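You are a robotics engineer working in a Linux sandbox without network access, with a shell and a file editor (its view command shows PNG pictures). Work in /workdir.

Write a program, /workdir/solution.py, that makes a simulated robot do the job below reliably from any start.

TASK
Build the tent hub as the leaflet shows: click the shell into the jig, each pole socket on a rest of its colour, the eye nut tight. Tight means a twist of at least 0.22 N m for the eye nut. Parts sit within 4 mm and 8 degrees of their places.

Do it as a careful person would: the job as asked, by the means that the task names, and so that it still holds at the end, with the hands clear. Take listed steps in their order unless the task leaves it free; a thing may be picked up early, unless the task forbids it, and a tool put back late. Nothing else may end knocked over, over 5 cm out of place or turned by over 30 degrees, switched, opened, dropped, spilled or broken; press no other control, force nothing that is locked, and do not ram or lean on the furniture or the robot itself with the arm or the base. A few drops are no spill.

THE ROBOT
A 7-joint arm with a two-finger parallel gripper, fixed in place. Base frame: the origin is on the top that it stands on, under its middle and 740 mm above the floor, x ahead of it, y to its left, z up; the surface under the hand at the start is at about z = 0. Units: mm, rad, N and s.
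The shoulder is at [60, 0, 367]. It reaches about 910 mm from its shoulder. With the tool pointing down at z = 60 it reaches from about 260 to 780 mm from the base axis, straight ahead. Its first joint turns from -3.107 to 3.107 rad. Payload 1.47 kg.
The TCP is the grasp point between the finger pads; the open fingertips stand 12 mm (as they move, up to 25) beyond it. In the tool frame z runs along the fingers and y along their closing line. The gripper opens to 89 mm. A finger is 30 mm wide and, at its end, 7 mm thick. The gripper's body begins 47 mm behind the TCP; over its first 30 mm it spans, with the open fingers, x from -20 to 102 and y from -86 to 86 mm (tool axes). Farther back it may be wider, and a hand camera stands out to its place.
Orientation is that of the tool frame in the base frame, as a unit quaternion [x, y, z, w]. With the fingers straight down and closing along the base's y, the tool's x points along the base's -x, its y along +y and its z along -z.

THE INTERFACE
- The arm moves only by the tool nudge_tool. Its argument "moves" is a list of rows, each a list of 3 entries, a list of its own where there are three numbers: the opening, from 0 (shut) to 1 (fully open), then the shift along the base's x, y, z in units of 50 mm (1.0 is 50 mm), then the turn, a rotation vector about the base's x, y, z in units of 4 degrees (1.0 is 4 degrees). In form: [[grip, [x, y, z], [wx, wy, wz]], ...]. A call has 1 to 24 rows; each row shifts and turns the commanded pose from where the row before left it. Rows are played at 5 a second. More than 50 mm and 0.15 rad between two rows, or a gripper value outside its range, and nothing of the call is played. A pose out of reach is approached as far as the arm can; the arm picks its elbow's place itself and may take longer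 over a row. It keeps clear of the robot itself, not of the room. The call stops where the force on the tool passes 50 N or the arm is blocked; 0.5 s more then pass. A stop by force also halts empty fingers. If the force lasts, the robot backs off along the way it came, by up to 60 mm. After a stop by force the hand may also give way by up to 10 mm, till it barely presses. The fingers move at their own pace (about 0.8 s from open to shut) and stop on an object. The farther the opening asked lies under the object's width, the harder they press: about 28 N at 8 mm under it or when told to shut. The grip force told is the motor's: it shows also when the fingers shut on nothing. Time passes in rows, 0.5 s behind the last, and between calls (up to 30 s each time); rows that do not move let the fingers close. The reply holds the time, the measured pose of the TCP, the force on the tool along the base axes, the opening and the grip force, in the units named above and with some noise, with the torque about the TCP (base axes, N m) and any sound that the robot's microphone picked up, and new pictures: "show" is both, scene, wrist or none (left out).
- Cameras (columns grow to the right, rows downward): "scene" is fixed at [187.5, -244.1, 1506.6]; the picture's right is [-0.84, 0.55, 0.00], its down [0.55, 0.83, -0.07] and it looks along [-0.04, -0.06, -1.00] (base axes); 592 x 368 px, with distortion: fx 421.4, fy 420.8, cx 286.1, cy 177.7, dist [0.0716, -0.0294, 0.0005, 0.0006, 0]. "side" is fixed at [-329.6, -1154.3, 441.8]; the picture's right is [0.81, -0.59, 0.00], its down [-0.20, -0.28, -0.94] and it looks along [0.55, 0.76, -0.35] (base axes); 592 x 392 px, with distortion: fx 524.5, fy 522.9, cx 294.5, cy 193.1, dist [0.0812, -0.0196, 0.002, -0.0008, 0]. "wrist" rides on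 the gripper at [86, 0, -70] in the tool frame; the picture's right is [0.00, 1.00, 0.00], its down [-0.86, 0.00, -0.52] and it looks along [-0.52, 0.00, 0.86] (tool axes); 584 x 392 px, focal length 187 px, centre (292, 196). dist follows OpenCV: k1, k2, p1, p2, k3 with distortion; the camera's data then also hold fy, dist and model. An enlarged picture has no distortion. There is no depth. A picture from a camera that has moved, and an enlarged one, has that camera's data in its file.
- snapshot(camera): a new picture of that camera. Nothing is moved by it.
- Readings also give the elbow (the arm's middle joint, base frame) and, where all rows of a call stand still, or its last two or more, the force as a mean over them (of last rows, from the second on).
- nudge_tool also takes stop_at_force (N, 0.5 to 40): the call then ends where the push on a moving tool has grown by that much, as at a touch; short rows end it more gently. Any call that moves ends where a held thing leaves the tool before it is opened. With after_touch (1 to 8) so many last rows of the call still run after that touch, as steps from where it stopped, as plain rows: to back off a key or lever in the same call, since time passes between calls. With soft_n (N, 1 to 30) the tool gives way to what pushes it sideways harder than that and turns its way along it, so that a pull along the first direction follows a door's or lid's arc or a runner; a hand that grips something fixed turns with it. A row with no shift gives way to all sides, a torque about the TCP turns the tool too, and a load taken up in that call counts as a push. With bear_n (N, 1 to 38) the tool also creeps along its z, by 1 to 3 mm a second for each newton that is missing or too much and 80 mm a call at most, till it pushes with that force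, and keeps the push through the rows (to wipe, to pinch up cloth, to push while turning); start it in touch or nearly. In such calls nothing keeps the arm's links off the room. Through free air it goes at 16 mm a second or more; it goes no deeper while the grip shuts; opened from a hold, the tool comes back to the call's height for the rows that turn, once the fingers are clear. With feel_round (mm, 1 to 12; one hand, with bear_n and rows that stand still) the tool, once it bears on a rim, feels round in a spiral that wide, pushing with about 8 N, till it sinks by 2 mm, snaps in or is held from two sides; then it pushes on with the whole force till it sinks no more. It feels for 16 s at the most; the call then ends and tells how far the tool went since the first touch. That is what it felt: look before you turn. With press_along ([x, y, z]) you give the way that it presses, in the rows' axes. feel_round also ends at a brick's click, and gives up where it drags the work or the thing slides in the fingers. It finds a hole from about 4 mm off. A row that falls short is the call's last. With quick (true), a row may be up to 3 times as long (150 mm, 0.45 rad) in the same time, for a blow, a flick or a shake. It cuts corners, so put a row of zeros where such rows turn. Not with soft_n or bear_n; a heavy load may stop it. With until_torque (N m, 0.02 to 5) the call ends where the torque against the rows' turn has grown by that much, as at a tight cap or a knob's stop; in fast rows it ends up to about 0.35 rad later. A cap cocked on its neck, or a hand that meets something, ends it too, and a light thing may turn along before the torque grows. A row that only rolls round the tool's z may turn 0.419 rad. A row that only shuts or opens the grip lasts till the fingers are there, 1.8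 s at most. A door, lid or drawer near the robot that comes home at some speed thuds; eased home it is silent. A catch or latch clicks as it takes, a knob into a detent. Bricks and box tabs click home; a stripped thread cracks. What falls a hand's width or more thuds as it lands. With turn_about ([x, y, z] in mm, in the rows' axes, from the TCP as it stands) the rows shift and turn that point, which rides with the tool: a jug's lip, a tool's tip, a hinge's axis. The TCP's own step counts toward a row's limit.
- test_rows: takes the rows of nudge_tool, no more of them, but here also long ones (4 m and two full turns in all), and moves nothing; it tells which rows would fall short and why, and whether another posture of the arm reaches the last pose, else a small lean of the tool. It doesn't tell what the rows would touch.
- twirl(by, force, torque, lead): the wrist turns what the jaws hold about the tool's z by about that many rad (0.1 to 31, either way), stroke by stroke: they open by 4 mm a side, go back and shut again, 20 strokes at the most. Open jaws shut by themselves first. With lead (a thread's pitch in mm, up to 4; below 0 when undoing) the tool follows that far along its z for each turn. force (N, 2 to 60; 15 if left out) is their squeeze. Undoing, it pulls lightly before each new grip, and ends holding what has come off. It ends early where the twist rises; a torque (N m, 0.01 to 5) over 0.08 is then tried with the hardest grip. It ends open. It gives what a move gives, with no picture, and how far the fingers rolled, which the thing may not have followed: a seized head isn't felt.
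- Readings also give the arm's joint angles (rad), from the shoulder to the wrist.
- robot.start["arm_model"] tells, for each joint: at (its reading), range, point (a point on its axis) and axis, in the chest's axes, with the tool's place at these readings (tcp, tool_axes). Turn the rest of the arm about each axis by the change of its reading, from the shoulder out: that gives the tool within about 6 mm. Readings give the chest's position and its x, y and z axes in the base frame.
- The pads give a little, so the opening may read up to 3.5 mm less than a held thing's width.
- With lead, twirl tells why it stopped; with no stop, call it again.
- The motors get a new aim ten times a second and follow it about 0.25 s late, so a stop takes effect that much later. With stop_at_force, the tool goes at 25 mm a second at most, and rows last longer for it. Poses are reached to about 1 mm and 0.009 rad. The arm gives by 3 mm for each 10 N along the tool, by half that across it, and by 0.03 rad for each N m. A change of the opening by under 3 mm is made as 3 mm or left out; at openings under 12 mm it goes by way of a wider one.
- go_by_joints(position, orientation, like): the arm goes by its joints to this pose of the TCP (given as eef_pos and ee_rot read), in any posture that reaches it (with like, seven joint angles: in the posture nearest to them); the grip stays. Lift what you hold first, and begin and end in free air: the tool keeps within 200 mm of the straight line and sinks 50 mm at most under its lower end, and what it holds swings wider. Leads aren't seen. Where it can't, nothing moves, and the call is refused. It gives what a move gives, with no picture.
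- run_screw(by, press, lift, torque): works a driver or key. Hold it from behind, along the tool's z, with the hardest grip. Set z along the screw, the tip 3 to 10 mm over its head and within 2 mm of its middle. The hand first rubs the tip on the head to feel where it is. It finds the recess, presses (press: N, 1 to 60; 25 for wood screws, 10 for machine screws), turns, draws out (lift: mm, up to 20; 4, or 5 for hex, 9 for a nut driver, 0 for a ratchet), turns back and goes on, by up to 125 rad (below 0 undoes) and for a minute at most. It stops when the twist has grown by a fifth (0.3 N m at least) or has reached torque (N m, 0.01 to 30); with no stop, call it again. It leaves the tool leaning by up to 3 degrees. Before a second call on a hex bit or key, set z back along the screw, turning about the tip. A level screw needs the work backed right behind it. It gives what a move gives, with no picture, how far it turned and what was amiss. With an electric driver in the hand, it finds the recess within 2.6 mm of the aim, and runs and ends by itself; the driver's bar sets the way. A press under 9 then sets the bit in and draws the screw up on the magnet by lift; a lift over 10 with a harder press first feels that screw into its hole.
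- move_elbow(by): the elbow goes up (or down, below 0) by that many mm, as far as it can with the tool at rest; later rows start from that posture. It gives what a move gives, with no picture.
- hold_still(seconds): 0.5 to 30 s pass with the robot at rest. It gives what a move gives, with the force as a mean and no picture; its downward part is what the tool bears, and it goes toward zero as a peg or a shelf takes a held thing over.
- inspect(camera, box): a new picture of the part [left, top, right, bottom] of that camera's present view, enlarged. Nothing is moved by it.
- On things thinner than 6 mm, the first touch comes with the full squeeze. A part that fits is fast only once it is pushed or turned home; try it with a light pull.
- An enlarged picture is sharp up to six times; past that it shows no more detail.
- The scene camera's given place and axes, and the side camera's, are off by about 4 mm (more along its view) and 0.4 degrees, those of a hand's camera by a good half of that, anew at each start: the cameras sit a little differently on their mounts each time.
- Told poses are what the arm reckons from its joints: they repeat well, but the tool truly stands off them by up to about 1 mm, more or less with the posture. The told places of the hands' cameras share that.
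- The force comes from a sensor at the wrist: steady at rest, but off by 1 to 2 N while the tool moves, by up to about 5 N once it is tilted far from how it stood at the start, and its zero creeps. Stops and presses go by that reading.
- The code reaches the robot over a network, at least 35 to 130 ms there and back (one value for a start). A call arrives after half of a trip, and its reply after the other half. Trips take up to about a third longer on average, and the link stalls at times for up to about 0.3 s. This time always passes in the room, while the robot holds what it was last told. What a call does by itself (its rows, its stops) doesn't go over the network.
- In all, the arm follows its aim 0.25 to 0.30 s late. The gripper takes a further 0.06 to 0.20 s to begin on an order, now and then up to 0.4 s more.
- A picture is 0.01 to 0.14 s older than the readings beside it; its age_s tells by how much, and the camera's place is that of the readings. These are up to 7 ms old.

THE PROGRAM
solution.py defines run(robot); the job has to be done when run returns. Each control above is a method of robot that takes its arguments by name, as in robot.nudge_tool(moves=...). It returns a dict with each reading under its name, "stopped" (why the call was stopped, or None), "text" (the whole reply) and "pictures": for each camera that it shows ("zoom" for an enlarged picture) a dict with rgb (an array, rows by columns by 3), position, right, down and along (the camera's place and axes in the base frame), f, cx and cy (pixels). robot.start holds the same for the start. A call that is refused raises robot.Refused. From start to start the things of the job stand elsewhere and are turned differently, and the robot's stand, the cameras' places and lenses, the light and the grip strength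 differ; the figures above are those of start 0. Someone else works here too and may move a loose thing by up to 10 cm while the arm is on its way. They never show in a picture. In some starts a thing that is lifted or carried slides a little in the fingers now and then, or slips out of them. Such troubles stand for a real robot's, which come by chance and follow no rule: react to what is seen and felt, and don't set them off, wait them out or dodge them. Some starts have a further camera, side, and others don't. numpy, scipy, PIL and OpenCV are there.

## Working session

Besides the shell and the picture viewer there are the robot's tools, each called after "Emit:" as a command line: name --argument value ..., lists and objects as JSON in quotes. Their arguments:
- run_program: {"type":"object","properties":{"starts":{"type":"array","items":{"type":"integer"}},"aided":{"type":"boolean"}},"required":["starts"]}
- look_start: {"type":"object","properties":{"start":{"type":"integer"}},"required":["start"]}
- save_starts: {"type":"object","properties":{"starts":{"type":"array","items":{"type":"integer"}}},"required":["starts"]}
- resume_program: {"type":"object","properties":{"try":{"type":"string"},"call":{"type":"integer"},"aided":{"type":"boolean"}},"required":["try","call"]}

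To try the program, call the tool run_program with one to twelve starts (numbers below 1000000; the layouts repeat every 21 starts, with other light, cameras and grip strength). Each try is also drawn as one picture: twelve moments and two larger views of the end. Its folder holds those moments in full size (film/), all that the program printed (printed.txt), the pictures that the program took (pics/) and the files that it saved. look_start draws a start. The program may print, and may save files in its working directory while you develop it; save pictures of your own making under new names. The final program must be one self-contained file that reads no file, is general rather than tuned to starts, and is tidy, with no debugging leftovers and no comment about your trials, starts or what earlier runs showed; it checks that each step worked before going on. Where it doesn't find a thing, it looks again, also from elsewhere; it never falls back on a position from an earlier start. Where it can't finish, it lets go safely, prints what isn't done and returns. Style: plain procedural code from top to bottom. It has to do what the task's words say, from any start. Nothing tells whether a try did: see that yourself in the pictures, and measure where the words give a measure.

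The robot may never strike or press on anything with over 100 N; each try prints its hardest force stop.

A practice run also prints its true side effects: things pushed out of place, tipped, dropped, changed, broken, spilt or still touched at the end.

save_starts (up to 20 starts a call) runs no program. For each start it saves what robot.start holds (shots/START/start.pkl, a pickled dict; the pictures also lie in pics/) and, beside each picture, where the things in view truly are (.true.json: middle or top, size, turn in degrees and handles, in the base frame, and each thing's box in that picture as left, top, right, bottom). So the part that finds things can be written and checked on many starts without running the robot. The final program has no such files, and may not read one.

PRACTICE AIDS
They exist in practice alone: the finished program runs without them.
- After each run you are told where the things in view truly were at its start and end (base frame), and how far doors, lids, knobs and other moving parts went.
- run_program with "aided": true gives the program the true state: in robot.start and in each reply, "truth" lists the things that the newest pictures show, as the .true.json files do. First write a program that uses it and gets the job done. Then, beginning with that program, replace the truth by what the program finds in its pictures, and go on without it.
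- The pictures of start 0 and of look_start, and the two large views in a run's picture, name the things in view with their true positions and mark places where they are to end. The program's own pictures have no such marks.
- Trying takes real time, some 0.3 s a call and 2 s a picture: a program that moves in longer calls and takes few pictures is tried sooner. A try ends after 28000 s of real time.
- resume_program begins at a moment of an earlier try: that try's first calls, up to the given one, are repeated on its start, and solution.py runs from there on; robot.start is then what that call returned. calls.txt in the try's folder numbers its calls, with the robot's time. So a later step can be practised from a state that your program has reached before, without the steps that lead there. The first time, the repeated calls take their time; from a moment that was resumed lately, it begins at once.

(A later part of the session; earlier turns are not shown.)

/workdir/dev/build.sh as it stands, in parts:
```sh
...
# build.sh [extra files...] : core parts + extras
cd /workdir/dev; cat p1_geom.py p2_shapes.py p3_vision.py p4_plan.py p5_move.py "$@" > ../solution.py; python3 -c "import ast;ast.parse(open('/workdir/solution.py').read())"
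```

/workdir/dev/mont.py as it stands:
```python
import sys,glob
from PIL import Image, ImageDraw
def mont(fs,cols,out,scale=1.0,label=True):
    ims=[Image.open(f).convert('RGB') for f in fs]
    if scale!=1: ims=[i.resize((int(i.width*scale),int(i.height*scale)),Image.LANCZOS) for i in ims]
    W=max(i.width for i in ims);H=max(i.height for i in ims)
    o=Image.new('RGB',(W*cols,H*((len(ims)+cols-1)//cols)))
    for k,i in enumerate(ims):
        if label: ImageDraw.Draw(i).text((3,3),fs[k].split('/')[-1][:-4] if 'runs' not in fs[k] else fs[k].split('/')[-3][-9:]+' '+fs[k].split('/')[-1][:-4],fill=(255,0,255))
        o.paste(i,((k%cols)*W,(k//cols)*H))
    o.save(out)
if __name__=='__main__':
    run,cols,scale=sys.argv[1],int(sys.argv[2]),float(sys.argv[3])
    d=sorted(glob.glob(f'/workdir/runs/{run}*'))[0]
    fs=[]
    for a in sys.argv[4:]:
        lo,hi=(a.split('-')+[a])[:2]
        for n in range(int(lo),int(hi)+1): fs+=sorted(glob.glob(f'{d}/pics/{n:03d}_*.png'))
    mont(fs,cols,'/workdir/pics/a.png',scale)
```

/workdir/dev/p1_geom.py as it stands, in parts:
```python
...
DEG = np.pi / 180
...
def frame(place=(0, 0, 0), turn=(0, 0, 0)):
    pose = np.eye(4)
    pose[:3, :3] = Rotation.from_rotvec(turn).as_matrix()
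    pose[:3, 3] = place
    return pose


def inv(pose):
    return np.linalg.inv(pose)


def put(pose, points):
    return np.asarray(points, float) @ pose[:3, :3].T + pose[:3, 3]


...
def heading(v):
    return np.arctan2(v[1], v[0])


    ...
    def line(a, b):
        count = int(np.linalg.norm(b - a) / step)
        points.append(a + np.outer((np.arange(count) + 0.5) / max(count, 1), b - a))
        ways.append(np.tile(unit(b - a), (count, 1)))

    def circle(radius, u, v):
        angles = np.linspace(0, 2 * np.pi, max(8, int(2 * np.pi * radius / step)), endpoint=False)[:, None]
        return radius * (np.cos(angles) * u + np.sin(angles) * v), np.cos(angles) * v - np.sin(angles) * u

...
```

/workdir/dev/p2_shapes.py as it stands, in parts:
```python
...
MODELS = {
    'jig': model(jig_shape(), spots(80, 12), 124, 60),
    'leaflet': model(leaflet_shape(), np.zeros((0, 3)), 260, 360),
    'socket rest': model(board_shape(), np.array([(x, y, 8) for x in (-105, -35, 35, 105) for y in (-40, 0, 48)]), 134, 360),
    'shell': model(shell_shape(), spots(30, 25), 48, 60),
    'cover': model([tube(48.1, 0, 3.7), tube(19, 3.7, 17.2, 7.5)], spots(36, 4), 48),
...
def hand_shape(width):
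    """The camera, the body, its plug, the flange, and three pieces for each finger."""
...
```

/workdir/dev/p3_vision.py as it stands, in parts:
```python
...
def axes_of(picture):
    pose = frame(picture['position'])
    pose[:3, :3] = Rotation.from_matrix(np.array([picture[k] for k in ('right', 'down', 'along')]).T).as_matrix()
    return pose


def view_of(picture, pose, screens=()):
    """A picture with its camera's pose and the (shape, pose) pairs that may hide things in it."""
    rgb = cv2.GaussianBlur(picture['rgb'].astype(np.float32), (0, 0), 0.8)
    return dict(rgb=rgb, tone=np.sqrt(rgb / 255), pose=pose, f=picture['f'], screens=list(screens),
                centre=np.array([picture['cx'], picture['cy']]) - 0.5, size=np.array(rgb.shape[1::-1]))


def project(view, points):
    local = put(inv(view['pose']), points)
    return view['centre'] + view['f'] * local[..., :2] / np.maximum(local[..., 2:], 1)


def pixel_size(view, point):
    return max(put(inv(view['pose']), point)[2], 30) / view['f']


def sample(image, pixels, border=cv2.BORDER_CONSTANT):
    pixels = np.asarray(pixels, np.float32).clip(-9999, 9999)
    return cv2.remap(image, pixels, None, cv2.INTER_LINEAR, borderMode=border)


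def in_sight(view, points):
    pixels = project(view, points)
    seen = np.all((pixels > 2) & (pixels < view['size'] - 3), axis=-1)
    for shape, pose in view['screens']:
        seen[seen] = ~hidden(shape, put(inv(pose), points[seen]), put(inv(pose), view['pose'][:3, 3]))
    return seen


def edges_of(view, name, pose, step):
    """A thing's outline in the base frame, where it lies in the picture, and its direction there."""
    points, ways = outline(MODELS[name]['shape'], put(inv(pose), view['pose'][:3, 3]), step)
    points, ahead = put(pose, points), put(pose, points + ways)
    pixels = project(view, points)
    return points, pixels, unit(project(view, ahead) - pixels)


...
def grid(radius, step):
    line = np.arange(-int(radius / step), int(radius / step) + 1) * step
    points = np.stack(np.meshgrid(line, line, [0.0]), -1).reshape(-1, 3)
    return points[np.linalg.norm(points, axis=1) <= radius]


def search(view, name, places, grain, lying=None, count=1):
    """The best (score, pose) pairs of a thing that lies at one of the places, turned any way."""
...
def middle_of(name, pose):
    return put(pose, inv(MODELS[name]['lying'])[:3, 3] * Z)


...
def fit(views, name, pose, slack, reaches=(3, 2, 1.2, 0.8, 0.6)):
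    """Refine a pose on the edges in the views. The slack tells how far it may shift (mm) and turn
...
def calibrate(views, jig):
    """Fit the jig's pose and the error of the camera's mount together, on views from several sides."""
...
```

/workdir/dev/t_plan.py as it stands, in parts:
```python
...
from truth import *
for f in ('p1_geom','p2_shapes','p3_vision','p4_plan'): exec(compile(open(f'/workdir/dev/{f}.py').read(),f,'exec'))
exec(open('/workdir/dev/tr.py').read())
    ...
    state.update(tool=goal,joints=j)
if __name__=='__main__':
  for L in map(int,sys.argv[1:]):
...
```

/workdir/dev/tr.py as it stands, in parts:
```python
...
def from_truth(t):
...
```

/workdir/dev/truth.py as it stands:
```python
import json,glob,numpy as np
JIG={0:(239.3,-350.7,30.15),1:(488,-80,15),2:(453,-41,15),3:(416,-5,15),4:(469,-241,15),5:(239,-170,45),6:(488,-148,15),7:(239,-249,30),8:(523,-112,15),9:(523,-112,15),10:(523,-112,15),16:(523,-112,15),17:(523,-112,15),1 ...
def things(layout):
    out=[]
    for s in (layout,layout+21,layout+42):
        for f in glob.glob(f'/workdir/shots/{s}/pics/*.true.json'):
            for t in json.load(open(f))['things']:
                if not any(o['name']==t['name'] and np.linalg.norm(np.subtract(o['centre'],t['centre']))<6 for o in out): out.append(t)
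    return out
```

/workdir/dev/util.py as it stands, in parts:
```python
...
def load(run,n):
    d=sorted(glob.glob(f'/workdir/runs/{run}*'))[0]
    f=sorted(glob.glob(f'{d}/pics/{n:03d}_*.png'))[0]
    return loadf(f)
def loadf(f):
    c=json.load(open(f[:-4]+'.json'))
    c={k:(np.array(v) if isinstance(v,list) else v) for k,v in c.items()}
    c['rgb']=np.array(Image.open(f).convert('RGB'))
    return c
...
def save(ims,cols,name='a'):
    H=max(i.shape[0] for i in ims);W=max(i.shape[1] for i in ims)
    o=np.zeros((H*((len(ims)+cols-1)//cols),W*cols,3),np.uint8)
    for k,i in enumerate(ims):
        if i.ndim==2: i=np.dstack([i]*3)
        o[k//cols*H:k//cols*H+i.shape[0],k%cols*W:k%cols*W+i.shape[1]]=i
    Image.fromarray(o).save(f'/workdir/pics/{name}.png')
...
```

Emit:
run_program --starts '[8,4,5,10,14,18]'

```text
start 8: the program ran to its end; ended at 30 s after 36 calls; force stops 0; side effects: none; picture: runs/010_start8/film.png
truly, at the start (base frame, mm): buffer ring middle [688.0, -466.0, 9.0], turned -32.0 degrees; blue pole socket middle [418.0, 137.0, 9.0], turned -90.0 degrees; blue pole socket middle [346.0, -169.0, 9.0], turned 160.0 degrees; blue pole socket middle [301.0, 96.0, 17.0], turned 45.0 degrees; blue pole socket middle [525.0, 71.0, 9.0], turned -22.0 degrees; red pole socket middle [273.0, 125.0, 17.0], turned 45.0 degrees; red pole socket middle [360.0, 236.0, 9.0], turned -3.0 degrees; hub cover middle [849.0, -247.0, 9.0], turned -80.0 degrees; thick washer middle [453.0, -424.0, 4.0], turned 56.0 degrees; hub shell middle [691.0, -197.0, 33.0], turned 58.0 degrees; eye nut middle [668.0, -338.0, 9.0], turned -116.0 degrees; socket rest middle [318.0, 85.0, 9.0], turned -45.0 degrees; leaflet middle [706.0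, 121.0, 133.0], turned -40.0 degrees
truly, at the end (base frame, mm): buffer ring middle [688.0, -466.0, 9.0], turned -32.0 degrees; blue pole socket middle [418.0, 137.0, 9.0], turned -90.0 degrees; blue pole socket middle [346.0, -169.0, 9.0], turned 160.0 degrees; blue pole socket middle [301.0, 96.0, 17.0], turned 45.0 degrees; blue pole socket middle [525.0, 71.0, 9.0], turned -22.0 degrees; red pole socket middle [273.0, 125.0, 17.0], turned 45.0 degrees; red pole socket middle [360.0, 236.0, 9.0], turned -3.0 degrees; hub cover middle [849.0, -247.0, 9.0], turned -80.0 degrees; thick washer middle [453.0, -424.0, 4.0], turned 56.0 degrees; hub shell middle [691.0, -197.0, 33.0], turned 58.0 degrees; eye nut middle [668.0, -338.0, 9.0], turned -116.0 degrees; leaflet middle [706.0, 121.0, 133.0], turned -40.0 degrees; socket rest middle [318.0, 85.0, 9.0], turned -45.0 degrees
jig [ 527.4 -110.2    0. ] 0.6084891653346614
True
True
True
True
True
True
True
jig [ 523.44 -112.77    0.02] 15.152879290868961 fix [ 1.94 -1.83 -4.05] [-0.04 -0.07 -0.23] [np.float64(0.42), np.float64(0.41), np.float64(0.42), np.float64(0.37)]

start 4: the program ran to its end; ended at 28 s after 35 calls; force stops 0; side effects: none; picture: runs/010_start4/film.png
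truly, at the start (base frame, mm): buffer ring middle [456.0, 136.0, 9.0], turned 1.0 degrees; blue pole socket middle [572.0, -583.0, 9.0], turned 152.0 degrees; blue pole socket middle [484.0, -422.0, 9.0], turned -111.0 degrees; blue pole socket middle [666.0, -199.0, 9.0], turned 70.0 degrees; blue pole socket middle [733.0, -250.0, 9.0], turned -130.0 degrees; red pole socket middle [580.0, -491.0, 9.0], turned -23.0 degrees; red pole socket middle [571.0, -327.0, 9.0], turned -117.0 degrees; hub cover middle [225.0, -102.0, 9.0], turned 21.0 degrees; thick washer middle [557.0, -59.0, 4.0], turned -97.0 degrees; hub shell middle [397.0, 24.0, 33.0], turned -128.0 degrees; eye nut middle [351.0, -154.0, 9.0], turned 122.0 degrees
truly, at the end (base frame, mm): buffer ring middle [456.0, 136.0, 9.0], turned 1.0 degrees; blue pole socket middle [572.0, -583.0, 9.0], turned 152.0 degrees; blue pole socket middle [484.0, -422.0, 9.0], turned -111.0 degrees; blue pole socket middle [666.0, -199.0, 9.0], turned 70.0 degrees; blue pole socket middle [733.0, -250.0, 9.0], turned -130.0 degrees; red pole socket middle [580.0, -491.0, 9.0], turned -23.0 degrees; red pole socket middle [571.0, -327.0, 9.0], turned -117.0 degrees; hub cover middle [225.0, -102.0, 9.0], turned 21.0 degrees; thick washer middle [557.0, -59.0, 4.0], turned -97.0 degrees; hub shell middle [397.0, 24.0, 33.0], turned -128.0 degrees; eye nut middle [351.0, -154.0, 9.0], turned 122.0 degrees; socket rest middle [672.0, -439.0, 9.0], turned 135.0 degrees; leaflet middle [204.0, -413.0, 133.0], turned 133.0 degrees
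jig [ 464.6 -242.6    0. ] 0.5690883462338904
True
True
True
True
True
True
True
jig [ 464.84 -239.91    0.04] 14.642015281213641 fix [-1.93 -0.63  2.51] [0.   0.03 0.26] [np.float64(0.53), np.float64(0.55), np.float64(0.54), np.float64(0.55)]

start 5: the program ran to its end; ended at 33 s after 38 calls; force stops 0; side effects: none; picture: runs/010_start5/film.png
truly, at the start (base frame, mm): buffer ring middle [11.0, -530.0, 9.0], turned -178.0 degrees; blue pole socket middle [395.0, 121.0, 17.0], turned -128.0 degrees; blue pole socket middle [644.0, 53.0, 9.0], turned -23.0 degrees; blue pole socket middle [417.0, -162.0, 9.0], turned 81.0 degrees; blue pole socket middle [532.0, 73.0, 9.0], turned -126.0 degrees; red pole socket middle [173.0, -4.0, 9.0], turned 21.0 degrees; red pole socket middle [338.0, 71.0, 17.0], turned -34.0 degrees; hub cover middle [-142.0, -423.0, 9.0], turned -13.0 degrees; thick washer middle [290.0, -330.0, 4.0], turned 69.0 degrees; hub shell middle [10.0, -252.0, 33.0], turned -83.0 degrees; eye nut middle [180.0, -438.0, 9.0], turned -74.0 degrees; leaflet middle [490.0, -354.0, 133.0], turned -131.0 degrees; socket rest middle [375.0, 118.0, 9.0], turned -124.0 degrees
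truly, at the end (base frame, mm): buffer ring middle [11.0, -530.0, 9.0], turned -178.0 degrees; blue pole socket middle [395.0, 121.0, 17.0], turned -128.0 degrees; blue pole socket middle [644.0, 53.0, 9.0], turned -23.0 degrees; blue pole socket middle [417.0, -162.0, 9.0], turned 81.0 degrees; blue pole socket middle [532.0, 73.0, 9.0], turned -126.0 degrees; red pole socket middle [173.0, -4.0, 9.0], turned 21.0 degrees; red pole socket middle [338.0, 71.0, 17.0], turned -34.0 degrees; hub cover middle [-142.0, -423.0, 9.0], turned -13.0 degrees; thick washer middle [290.0, -330.0, 4.0], turned 69.0 degrees; hub shell middle [10.0, -252.0, 33.0], turned -83.0 degrees; eye nut middle [180.0, -438.0, 9.0], turned -74.0 degrees; leaflet middle [490.0, -354.0, 133.0], turned -131.0 degrees; socket rest middle [375.0, 118.0, 9.0], turned -124.0 degrees
jig [ 232.7 -179.7   -0. ] 0.37608046326292394
True
True
True
True
True
True
True
jig [ 239.61 -170.09   -0.  ] 44.73517091244264 fix [-1.5  -1.01  3.03] [-0.09 -0.34  0.21] [np.float64(0.54), np.float64(0.59), np.float64(0.55), np.float64(0.55)]

start 10: the program ran to its end; ended at 25 s after 37 calls; force stops 0; side effects: none; picture: runs/010_start10/film.png
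truly, at the start (base frame, mm): buffer ring middle [558.0, -279.0, 9.0], turned -129.0 degrees; blue pole socket middle [166.0, 114.0, 17.0], turned 60.0 degrees; blue pole socket middle [484.0, 82.0, 9.0], turned -102.0 degrees; blue pole socket middle [235.0, 73.0, 17.0], turned 60.0 degrees; blue pole socket middle [395.0, 170.0, 9.0], turned 121.0 degrees; red pole socket middle [200.0, 94.0, 17.0], turned 60.0 degrees; red pole socket middle [348.0, -228.0, 9.0], turned 27.0 degrees; hub cover middle [708.0, -389.0, 9.0], turned 164.0 degrees; thick washer middle [424.0, -291.0, 4.0], turned 148.0 degrees; hub shell middle [730.0, -162.0, 33.0], turned -50.0 degrees; eye nut middle [840.0, -194.0, 9.0], turned -129.0 degrees; leaflet middle [689.0, 132.0, 133.0], turned -42.0 degrees; socket rest middle [254.0, 67.0, 9.0], turned -30.0 degrees
truly, at the end (base frame, mm): buffer ring middle [558.0, -279.0, 9.0], turned -129.0 degrees; blue pole socket middle [166.0, 114.0, 17.0], turned 60.0 degrees; blue pole socket middle [484.0, 82.0, 9.0], turned -102.0 degrees; blue pole socket middle [235.0, 73.0, 17.0], turned 60.0 degrees; blue pole socket middle [395.0, 170.0, 9.0], turned 121.0 degrees; red pole socket middle [200.0, 94.0, 17.0], turned 60.0 degrees; red pole socket middle [348.0, -228.0, 9.0], turned 27.0 degrees; hub cover middle [708.0, -389.0, 9.0], turned 164.0 degrees; thick washer middle [424.0, -291.0, 4.0], turned 148.0 degrees; hub shell middle [730.0, -162.0, 33.0], turned -50.0 degrees; eye nut middle [840.0, -194.0, 9.0], turned -129.0 degrees; leaflet middle [689.0, 132.0, 133.0], turned -42.0 degrees; socket rest middle [254.0, 67.0, 9.0], turned -30.0 degrees
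jig [ 514.6 -114.4    0. ] 0.6023350493477393
True
True
True
True
True
True
True
jig [ 523.37 -111.74    0.03] 14.89071578912925 fix [-1.6   1.    1.63] [-0.24 -0.05  0.2 ] [np.float64(0.55), np.float64(0.6), np.float64(0.57), np.float64(0.55)]

start 14: the program ran to its end; ended at 32 s after 35 calls; force stops 0; side effects: none; picture: runs/010_start14/film.png
truly, at the start (base frame, mm): buffer ring middle [724.0, -282.0, 9.0], turned -167.0 degrees; blue pole socket middle [103.0, 261.0, 13.0], turned -56.0 degrees; blue pole socket middle [367.0, 130.0, 9.0], turned 60.0 degrees; blue pole socket middle [325.0, 231.0, 9.0], turned 106.0 degrees; blue pole socket middle [289.0, 357.0, 9.0], turned 118.0 degrees; red pole socket middle [246.0, -51.0, 9.0], turned 55.0 degrees; red pole socket middle [213.0, 72.0, 17.0], turned 40.0 degrees; hub cover middle [565.0, -374.0, 9.0], turned -142.0 degrees; thick washer middle [630.0, -234.0, 4.0], turned -97.0 degrees; hub shell middle [366.0, -267.0, 33.0], turned -106.0 degrees; eye nut middle [853.0, -186.0, 9.0], turned -155.0 degrees; leaflet middle [681.0, 60.0, 133.0], turned -38.0 degrees
truly, at the end (base frame, mm): buffer ring middle [724.0, -282.0, 9.0], turned -167.0 degrees; blue pole socket middle [103.0, 261.0, 13.0], turned -56.0 degrees; blue pole socket middle [367.0, 130.0, 9.0], turned 60.0 degrees; blue pole socket middle [325.0, 231.0, 9.0], turned 106.0 degrees; blue pole socket middle [289.0, 357.0, 9.0], turned 118.0 degrees; red pole socket middle [246.0, -51.0, 9.0], turned 55.0 degrees; red pole socket middle [213.0, 72.0, 17.0], turned 40.0 degrees; hub cover middle [565.0, -374.0, 9.0], turned -142.0 degrees; thick washer middle [630.0, -234.0, 4.0], turned -97.0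 degrees; hub shell middle [366.0, -267.0, 33.0], turned -106.0 degrees; eye nut middle [853.0, -186.0, 9.0], turned -155.0 degrees; leaflet middle [681.0, 60.0, 133.0], turned -38.0 degrees; socket rest middle [178.0, 121.0, 9.0], turned -50.0 degrees
jig [453.1 -43.7   0.1] 0.5611288088821567
True
True
True
True
True
True
True
jig [451.71 -42.9    0.06] 15.201207177790415 fix [-0.43 -3.35  2.36] [-0.16  0.23 -0.13] [np.float64(0.57), np.float64(0.6), np.float64(0.59), np.float64(0.58)]

start 18: the program ran to its end; ended at 25 s after 35 calls; force stops 0; side effects: none; picture: runs/010_start18/film.png
truly, at the start (base frame, mm): buffer ring middle [381.0, 453.0, 9.0], turned -174.0 degrees; blue pole socket middle [167.0, 244.0, 9.0], turned -74.0 degrees; blue pole socket middle [207.0, 56.0, 9.0], turned -25.0 degrees; blue pole socket middle [160.0, 402.0, 9.0], turned -127.0 degrees; blue pole socket middle [41.0, 427.0, 9.0], turned 143.0 degrees; red pole socket middle [-46.0, 278.0, 17.0], turned 88.0 degrees; red pole socket middle [74.0, 275.0, 17.0], turned 88.0 degrees; hub cover middle [716.0, 363.0, 9.0], turned 84.0 degrees; thick washer middle [553.0, 245.0, 4.0], turned -54.0 degrees; hub shell middle [518.0, 402.0, 33.0], turned -130.0 degrees; eye nut middle [680.0, 221.0, 9.0], turned -83.0 degrees; leaflet middle [289.0, 595.0, 133.0], turned 1.0 degrees; socket rest middle [14.0, 281.0, 9.0], turned -2.0 degrees
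truly, at the end (base frame, mm): buffer ring middle [381.0, 453.0, 9.0], turned -174.0 degrees; blue pole socket middle [167.0, 244.0, 9.0], turned -74.0 degrees; blue pole socket middle [207.0, 56.0, 9.0], turned -25.0 degrees; blue pole socket middle [160.0, 402.0, 9.0], turned -127.0 degrees; blue pole socket middle [41.0, 427.0, 9.0], turned 143.0 degrees; red pole socket middle [-46.0, 278.0, 17.0], turned 88.0 degrees; red pole socket middle [74.0, 275.0, 17.0], turned 88.0 degrees; hub cover middle [716.0, 363.0, 9.0], turned 84.0 degrees; thick washer middle [553.0, 245.0, 4.0], turned -54.0 degrees; hub shell middle [518.0, 402.0, 33.0], turned -130.0 degrees; eye nut middle [680.0, 221.0, 9.0], turned -83.0 degrees; socket rest middle [14.0, 281.0, 9.0], turned -2.0 degrees; leaflet middle [289.0, 595.0, 133.0], turned 1.0 degrees
jig [303.2 289.4  -0.1] 0.6079146422727574
True
True
True
True
True
True
True
jig [300.99 289.12  -0.05] -0.21557344059557962 fix [-0.33 -1.3  -1.73] [ 0.02  0.03 -0.05] [np.float64(0.61), np.float64(0.62), np.float64(0.63), np.float64(0.64)]
```

```bash
cd /workdir; ls runs/010_start8 runs/010_start8/pics | head -80 | tr '\n' ' '; cat > dev/off.py <<'EOF'
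import sys,time,pickle,json,glob; sys.path.insert(0,'/workdir/dev')
from util import load,loadf,save
from truth import things as true_things, JIG
for f in ('p1_geom','p2_shapes','p3_vision','p4_plan','p5_move','tr'): exec(compile(open(f'/workdir/dev/{f}.py').read(),f,'exec'))
np.set_printoptions(precision=2, suppress=True, linewidth=200)
def draw(v,items,gamma=0.8,im=None):
    im=(255*(v['rgb']/255.)**gamma).astype(np.uint8) if im is None else im
    for name,pose in items:
        P,uv,_=edges_of(v,name,pose,2*pixel_size(v,middle_of(name,pose))); uv=uv[in_sight(v,P)].round().astype(int)
        im[uv[:,1],uv[:,0]]=(0,255,0)
    return im
def openrun(run):
    d=sorted(glob.glob(f'/workdir/runs/{run}*'))[0]
    L=pickle.load(open(glob.glob(d+'/**/log.pkl',recursive=True)[0],'rb'))
    L['files']=sorted(glob.glob(d+'/pics/*zoom*.png'))[-len(L['log']):]; L['start']=int(d.split('start')[-1].split('_')[0]); return L
def getview(L,n,final=True):
    e=L['log'][n]; p=loadf(L['files'][n]); fix=L['state']['fix'][e['camera']] if final else e['fix']
    v=view_of(p,axes_of(p)@fix,[(MODELS[t['name']]['shape'],t['pose']) for t in e['things'] if t['name'] in('stand','leaflet')]+[(hand_shape(e['width'])[1:],e['tool'])])
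    v['e']=e; return v
EOF
python3 dev/mont.py 010_start5 5 0.62 1-30
```

```text
runs/010_start8: calls.txt film film.png log.pkl pics printed.txt solution.py  runs/010_start8/pics: 000_scene.json 000_scene.png 000_side.json 000_side.png 000_wrist.json 000_wrist.png 002_zoom.json 002_zoom.png 003_zoom.json 003_zoom.png 007_zoom.json 007_zoom.png 008_zoom.json 008_zoom.png 009_zoom.json 009_zoom.png 010_zoom.json 010_zoom.png 011_zoom.json 011_zoom.png 012_zoom.json 012_zoom.png 013_zoom.json 013_zoom.png 014_zoom.json 014_zoom.png 015_zoom.json 015_zoom.png 016_zoom.json 016_zoom.png 017_zoom.json 017_zoom.png 018_zoom.json 018_zoom.png 019_zoom.json 019_zoom.png 020_zoom.json 020_zoom.png 022_zoom.json 022_zoom.png 023_zoom.json 023_zoom.png 024_zoom.json 024_zoom.png 025_zoom.json 025_zoom.png 026_zoom.json 026_zoom.png 027_zoom.json 027_zoom.png 028_zoom.json 028_zoom.png 032_zoom.json 032_zoom.png 035_zoom.json 035_zoom.png 037_zoom.json 037_zoom.png 040_zoom.json 040_zoom.png 
```

View /workdir/pics/a.png

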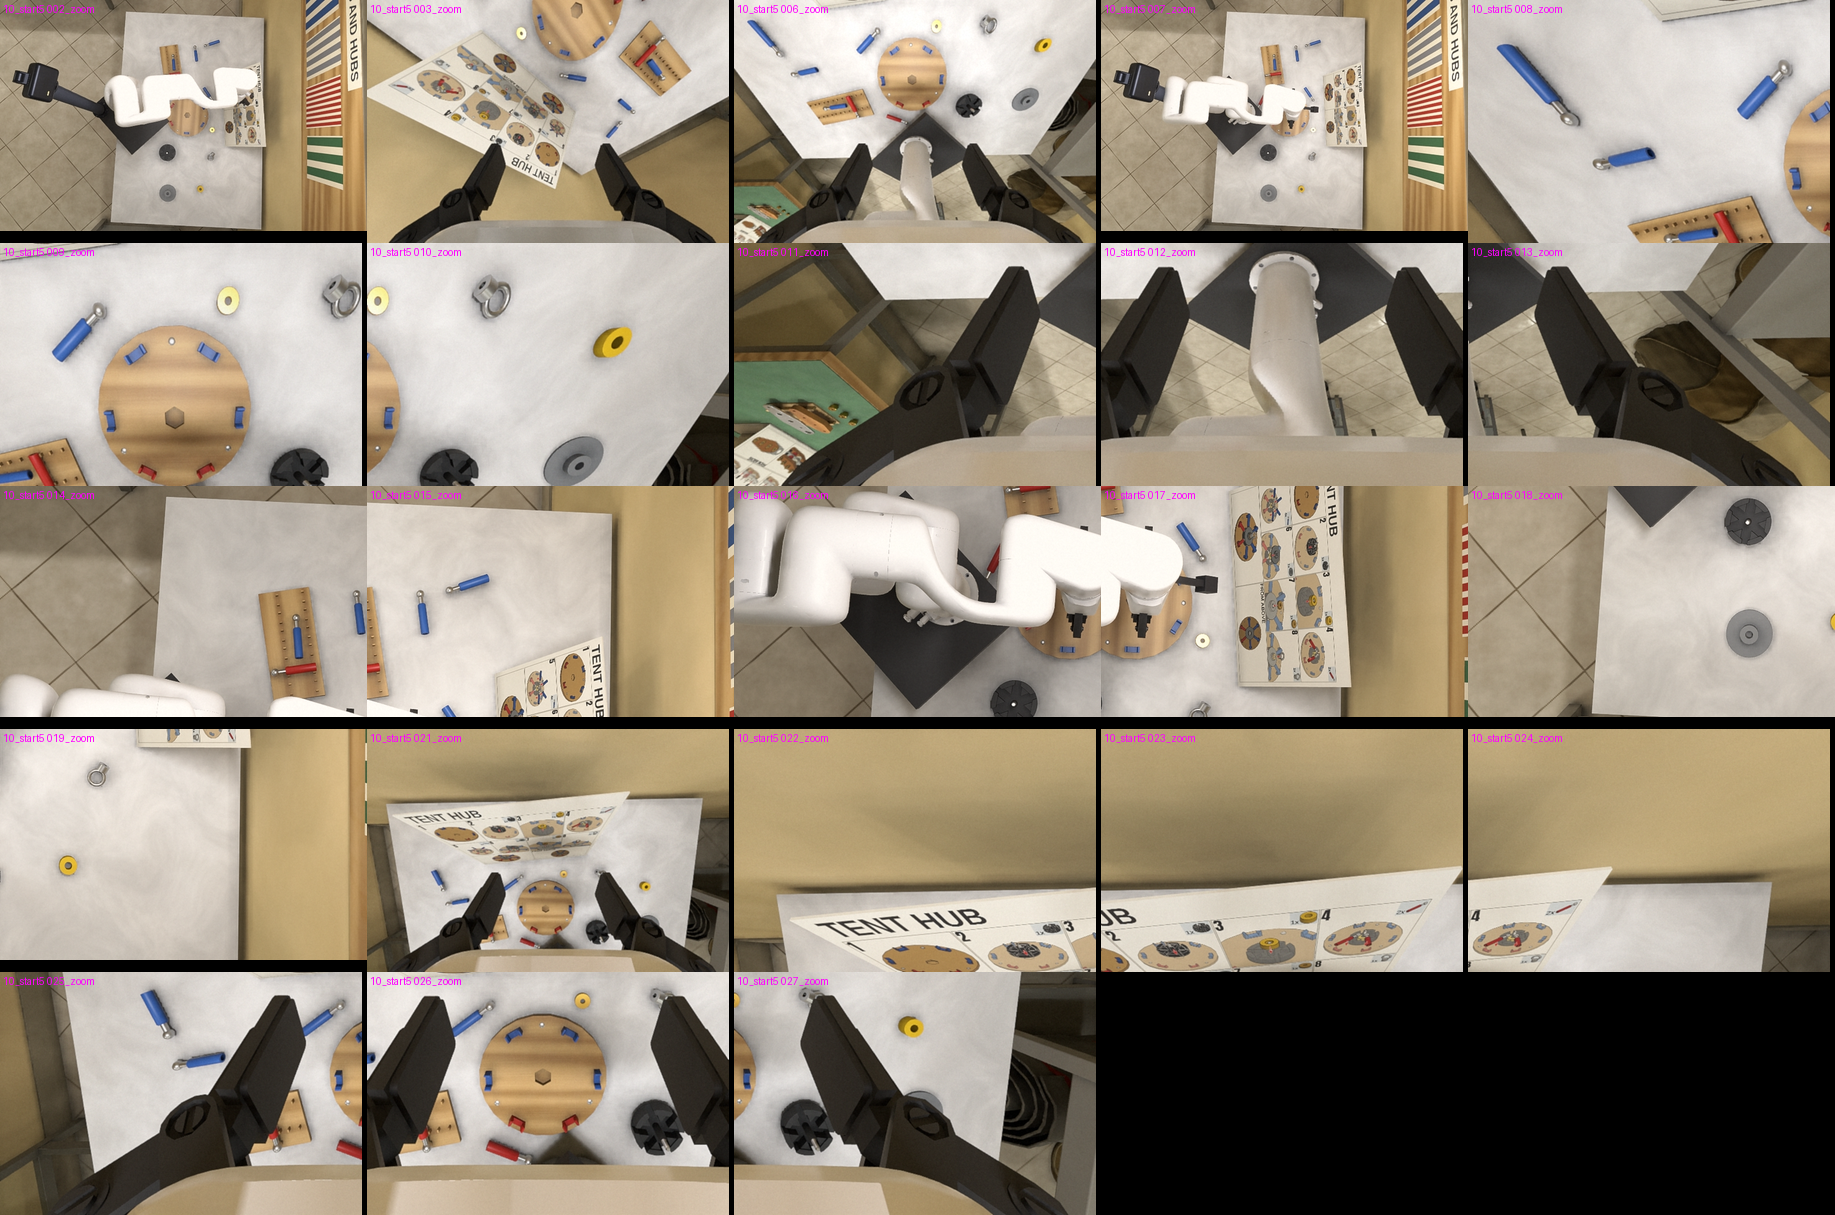

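```bash
cd /workdir; cat > /tmp/t1.py <<'EOF'
exec(open('/workdir/dev/off.py').read())
import re
RUNS=['009_start0','009_start13','010_start8','010_start4','010_start5','010_start10','010_start14','010_start18']
def prep(run):
    L=openrun(run); vs=[getview(L,n) for n in range(len(L['log']))]
    T=[from_truth(t) for t in true_things(L['start']%21)]
    if L['start']==4: T.append(from_truth(dict(name='socket rest',centre=[672,-439,9],yaw=135,foot_top_z=[0,17])))
    j=JIG[L['start']%21]; jig=frame([j[0],j[1],0],j[2]*DEG*Z)
    jig,fix=calibrate(vs[-4:],jig)
    for v in vs[:-4]:
        if v['e']['camera']=='wrist': v['pose']=v['pose']@fix
    return L,vs,T,jig
if __name__=='__main__':
  ims=[]
  for run in RUNS:
    L,vs,T,jig=prep(run); c=jig[:3,3]
    lf=[t for t in T if t['name']=='leaflet'][0]['pose']
    print(run,'leaflet rel',put(inv(lf),c).round(),'yaw rel %.1f'%((heading(lf[:3,1])-heading(jig[:3,0]))/DEG%60))
    for n in (3,16):
        v=vs[n]; v['front']=c; t0=time.time()
        g=grid(300,8); g=g[np.linalg.norm(g,axis=1)>130]
        r=search(v,'leaflet',g+c,8,count=3)
        fs=[fit([v],'leaflet',p,[20,20,.1,1e-4,1e-4,.2],(12,8,5,3)) for s,p in r]
        print('  ',n,[(round(s,2),round(q,2),(p-lf)[:2,3].round(),round((heading(p[:3,0])-heading(lf[:3,0]))/DEG)) for (s,_),(p,q) in zip(r,fs)],'%.1fs'%(time.time()-t0))
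        ims.append(draw(v,[('leaflet',max(fs,key=lambda f:f[1])[0])]) if fs else v['rgb'].astype(np.uint8))
  save([cv2.resize(i,None,fx=.75,fy=.75,interpolation=cv2.INTER_AREA) for i in ims],4)
EOF
python3 /tmp/t1.py 2>&1 | sed 's/np.float64//g;s/np.float32//g;s/array//g'
```

```text
009_start0 leaflet rel [ -45. -187.   -0.] yaw rel 29.9
   3 [((0.51), (0.43), ([-3., -0.]), 0), ((0.42), (0.28), ([-4., 13.]), -6), ((0.35), (0.32), ([-2., 27.]), 0)] 0.6s
   16 [((0.5), (0.56), ([-2., -0.]), 0), ((0.33), (0.41), ([-2., 69.]), 0), ((0.33), (0.26), ([ -3., -14.]), 4)] 1.0s
009_start13 leaflet rel [ -85. -171.   -0.] yaw rel 40.2
   3 [((0.54), (0.45), ([ 1., -1.]), 0), ((0.37), (0.28), ([ 12., -10.]), 5), ((0.28), (0.28), ([-13.,  -2.]), -9)] 0.6s
   16 [((0.4), (0.32), ([-4., -5.]), -4), ((0.33), (0.35), ([-206.,  -39.]), 0), ((0.3), (0.28), ([-15.,  -6.]), -4)] 1.1s
010_start8 leaflet rel [  10. -200.   -0.] yaw rel 34.8
   3 [((0.28), (0.24), ([-356., -291.]), 175), ((0.26), (0.22), ([-322., -325.]), 175), ((0.24), (0.22), ([-318., -329.]), 175)] 0.7s
   16 [((0.15), (0.11), ([-429., -165.]), 176), ((0.15), (0.04), ([-291., -297.]), -136), ((0.14), (0.06), ([-345., -144.]), 156)] 1.1s
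010_start4 leaflet rel [ -51. -213.   -0.] yaw rel 28.4
   3 [((0.29), (0.33), ([3., 6.]), 2), ((0.23), (0.35), ([ 2., -1.]), 0), ((0.23), (0.23), ([297., 341.]), -178)] 0.7s
   16 [((0.3), (0.45), ([-2.,  4.]), 0), ((0.24), (0.31), ([ 8., -1.]), -4), ((0.22), (0.29), ([ 144., -144.]), 2)] 1.1s
010_start5 leaflet rel [  25. -214.   -0.] yaw rel 34.3
   3 [((0.58), (0.46), ([-7., -8.]), 0), ((0.43), (0.31), ([-18.,  -9.]), 4), ((0.32), (0.23), ([  5., -51.]), 12)] 0.6s
   16 [((0.53), (0.4), ([0., 1.]), 0), ((0.4), (0.26), ([26., 29.]), -6), ((0.39), (0.26), ([ -5., -10.]), 3)] 0.8s
010_start10 leaflet rel [  40. -196.   -0.] yaw rel 33.1
   3 [((0.46), (0.54), ([-8.,  2.]), 0), ((0.36), (0.54), ([-8.,  0.]), 0), ((0.28), (0.26), ([ -5., -24.]), 8)] 0.7s
   16 [((0.41), (0.46), ([-1.,  1.]), 0), ((0.3), (0.27), ([  9., -11.]), 3), ((0.26), (0.38), ([ 76., -69.]), 0)] 1.1s
010_start14 leaflet rel [-117. -126.    0.] yaw rel 36.8
   3 [((0.3), (0.19), ([  3., 137.]), -5), ((0.28), (0.19), ([-14., 135.]), -10), ((0.28), (0.19), ([44., 86.]), -3)] 0.7s
   16 [((0.31), (0.42), ([-80.,  60.]), 0), ((0.28), (0.39), ([-30.,  21.]), 0), ((0.23), (0.18), ([-296.,   -8.]), 124)] 1.0s
010_start18 leaflet rel [   7. -210.   -0.] yaw rel 31.2
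   3 [((0.33), (0.25), ([  56., -424.]), 179), ((0.23), (0.26), ([-54., -18.]), 92), ((0.21), (0.12), ([  38., -419.]), -170)] 0.6s
   16 [((0.5), (0.55), ([ 1., -1.]), 0), ((0.37), (0.3), ([14., -2.]), 3), ((0.3), (0.42), ([102.,  -0.]), 0)] 1.0s
```

View /workdir/pics/a.png

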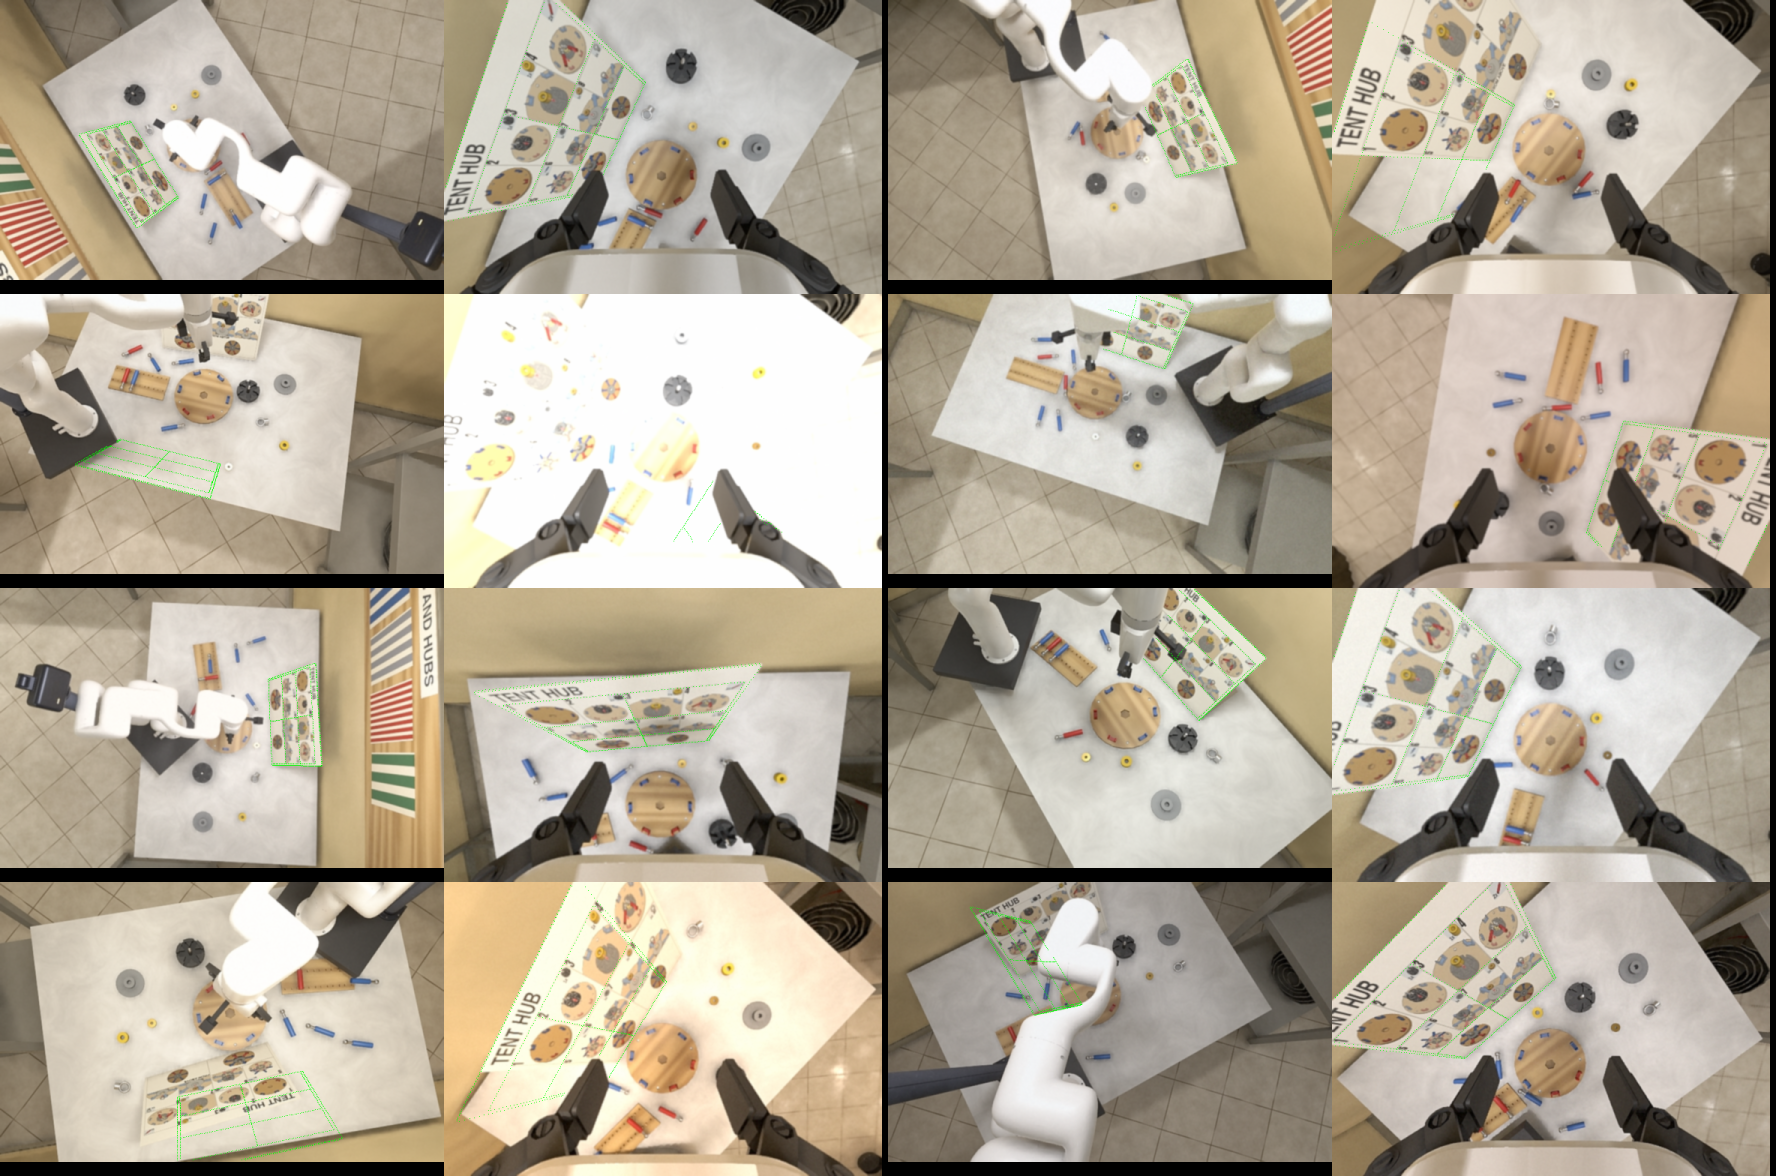

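```bash
cd /workdir; cat > /tmp/t2.py <<'EOF'
exec(open('/tmp/t1.py').read().split("if __name__")[0])
ims=[]
for run,n in (('009_start0',16),('010_start10',16),('010_start18',16),('010_start5',3)):
    L,vs,T,jig=prep(run); v=vs[n]
    lf=[t for t in T if t['name']=='leaflet'][0]['pose']
    lf,q=fit([v],'leaflet',lf,[20,20,.1,1e-4,1e-4,.2],(12,8,5,3))
    P=lf@frame(2*Z,-29.7*DEG*X); s=2
    a=np.arange(-220*s,220*s)/s; b=np.arange(310*s,-5*s,-1)/s
    pts=put(P,np.stack(np.broadcast_arrays(a[None],0,b[:,None]),-1))
    im=sample(v['rgb'],project(v,pts)).astype(np.uint8).copy()
    for x in range(-200,201,50): cv2.line(im,((x+220)*s,0),((x+220)*s,8),(255,0,0)); cv2.putText(im,str(x),((x+220)*s-8,20),0,.4,(255,0,0))
    for x in range(-200,201,25):
        for z in range(0,301,25): cv2.circle(im,((x+220)*s,(310-z)*s),1,(255,0,0),-1)
    for z in range(0,301,50): cv2.putText(im,str(z),(0,(310-z)*s+4),0,.4,(255,0,0))
    ims.append(im)
save(ims,2)
EOF
python3 /tmp/t2.py
```

```text
(no output)
```

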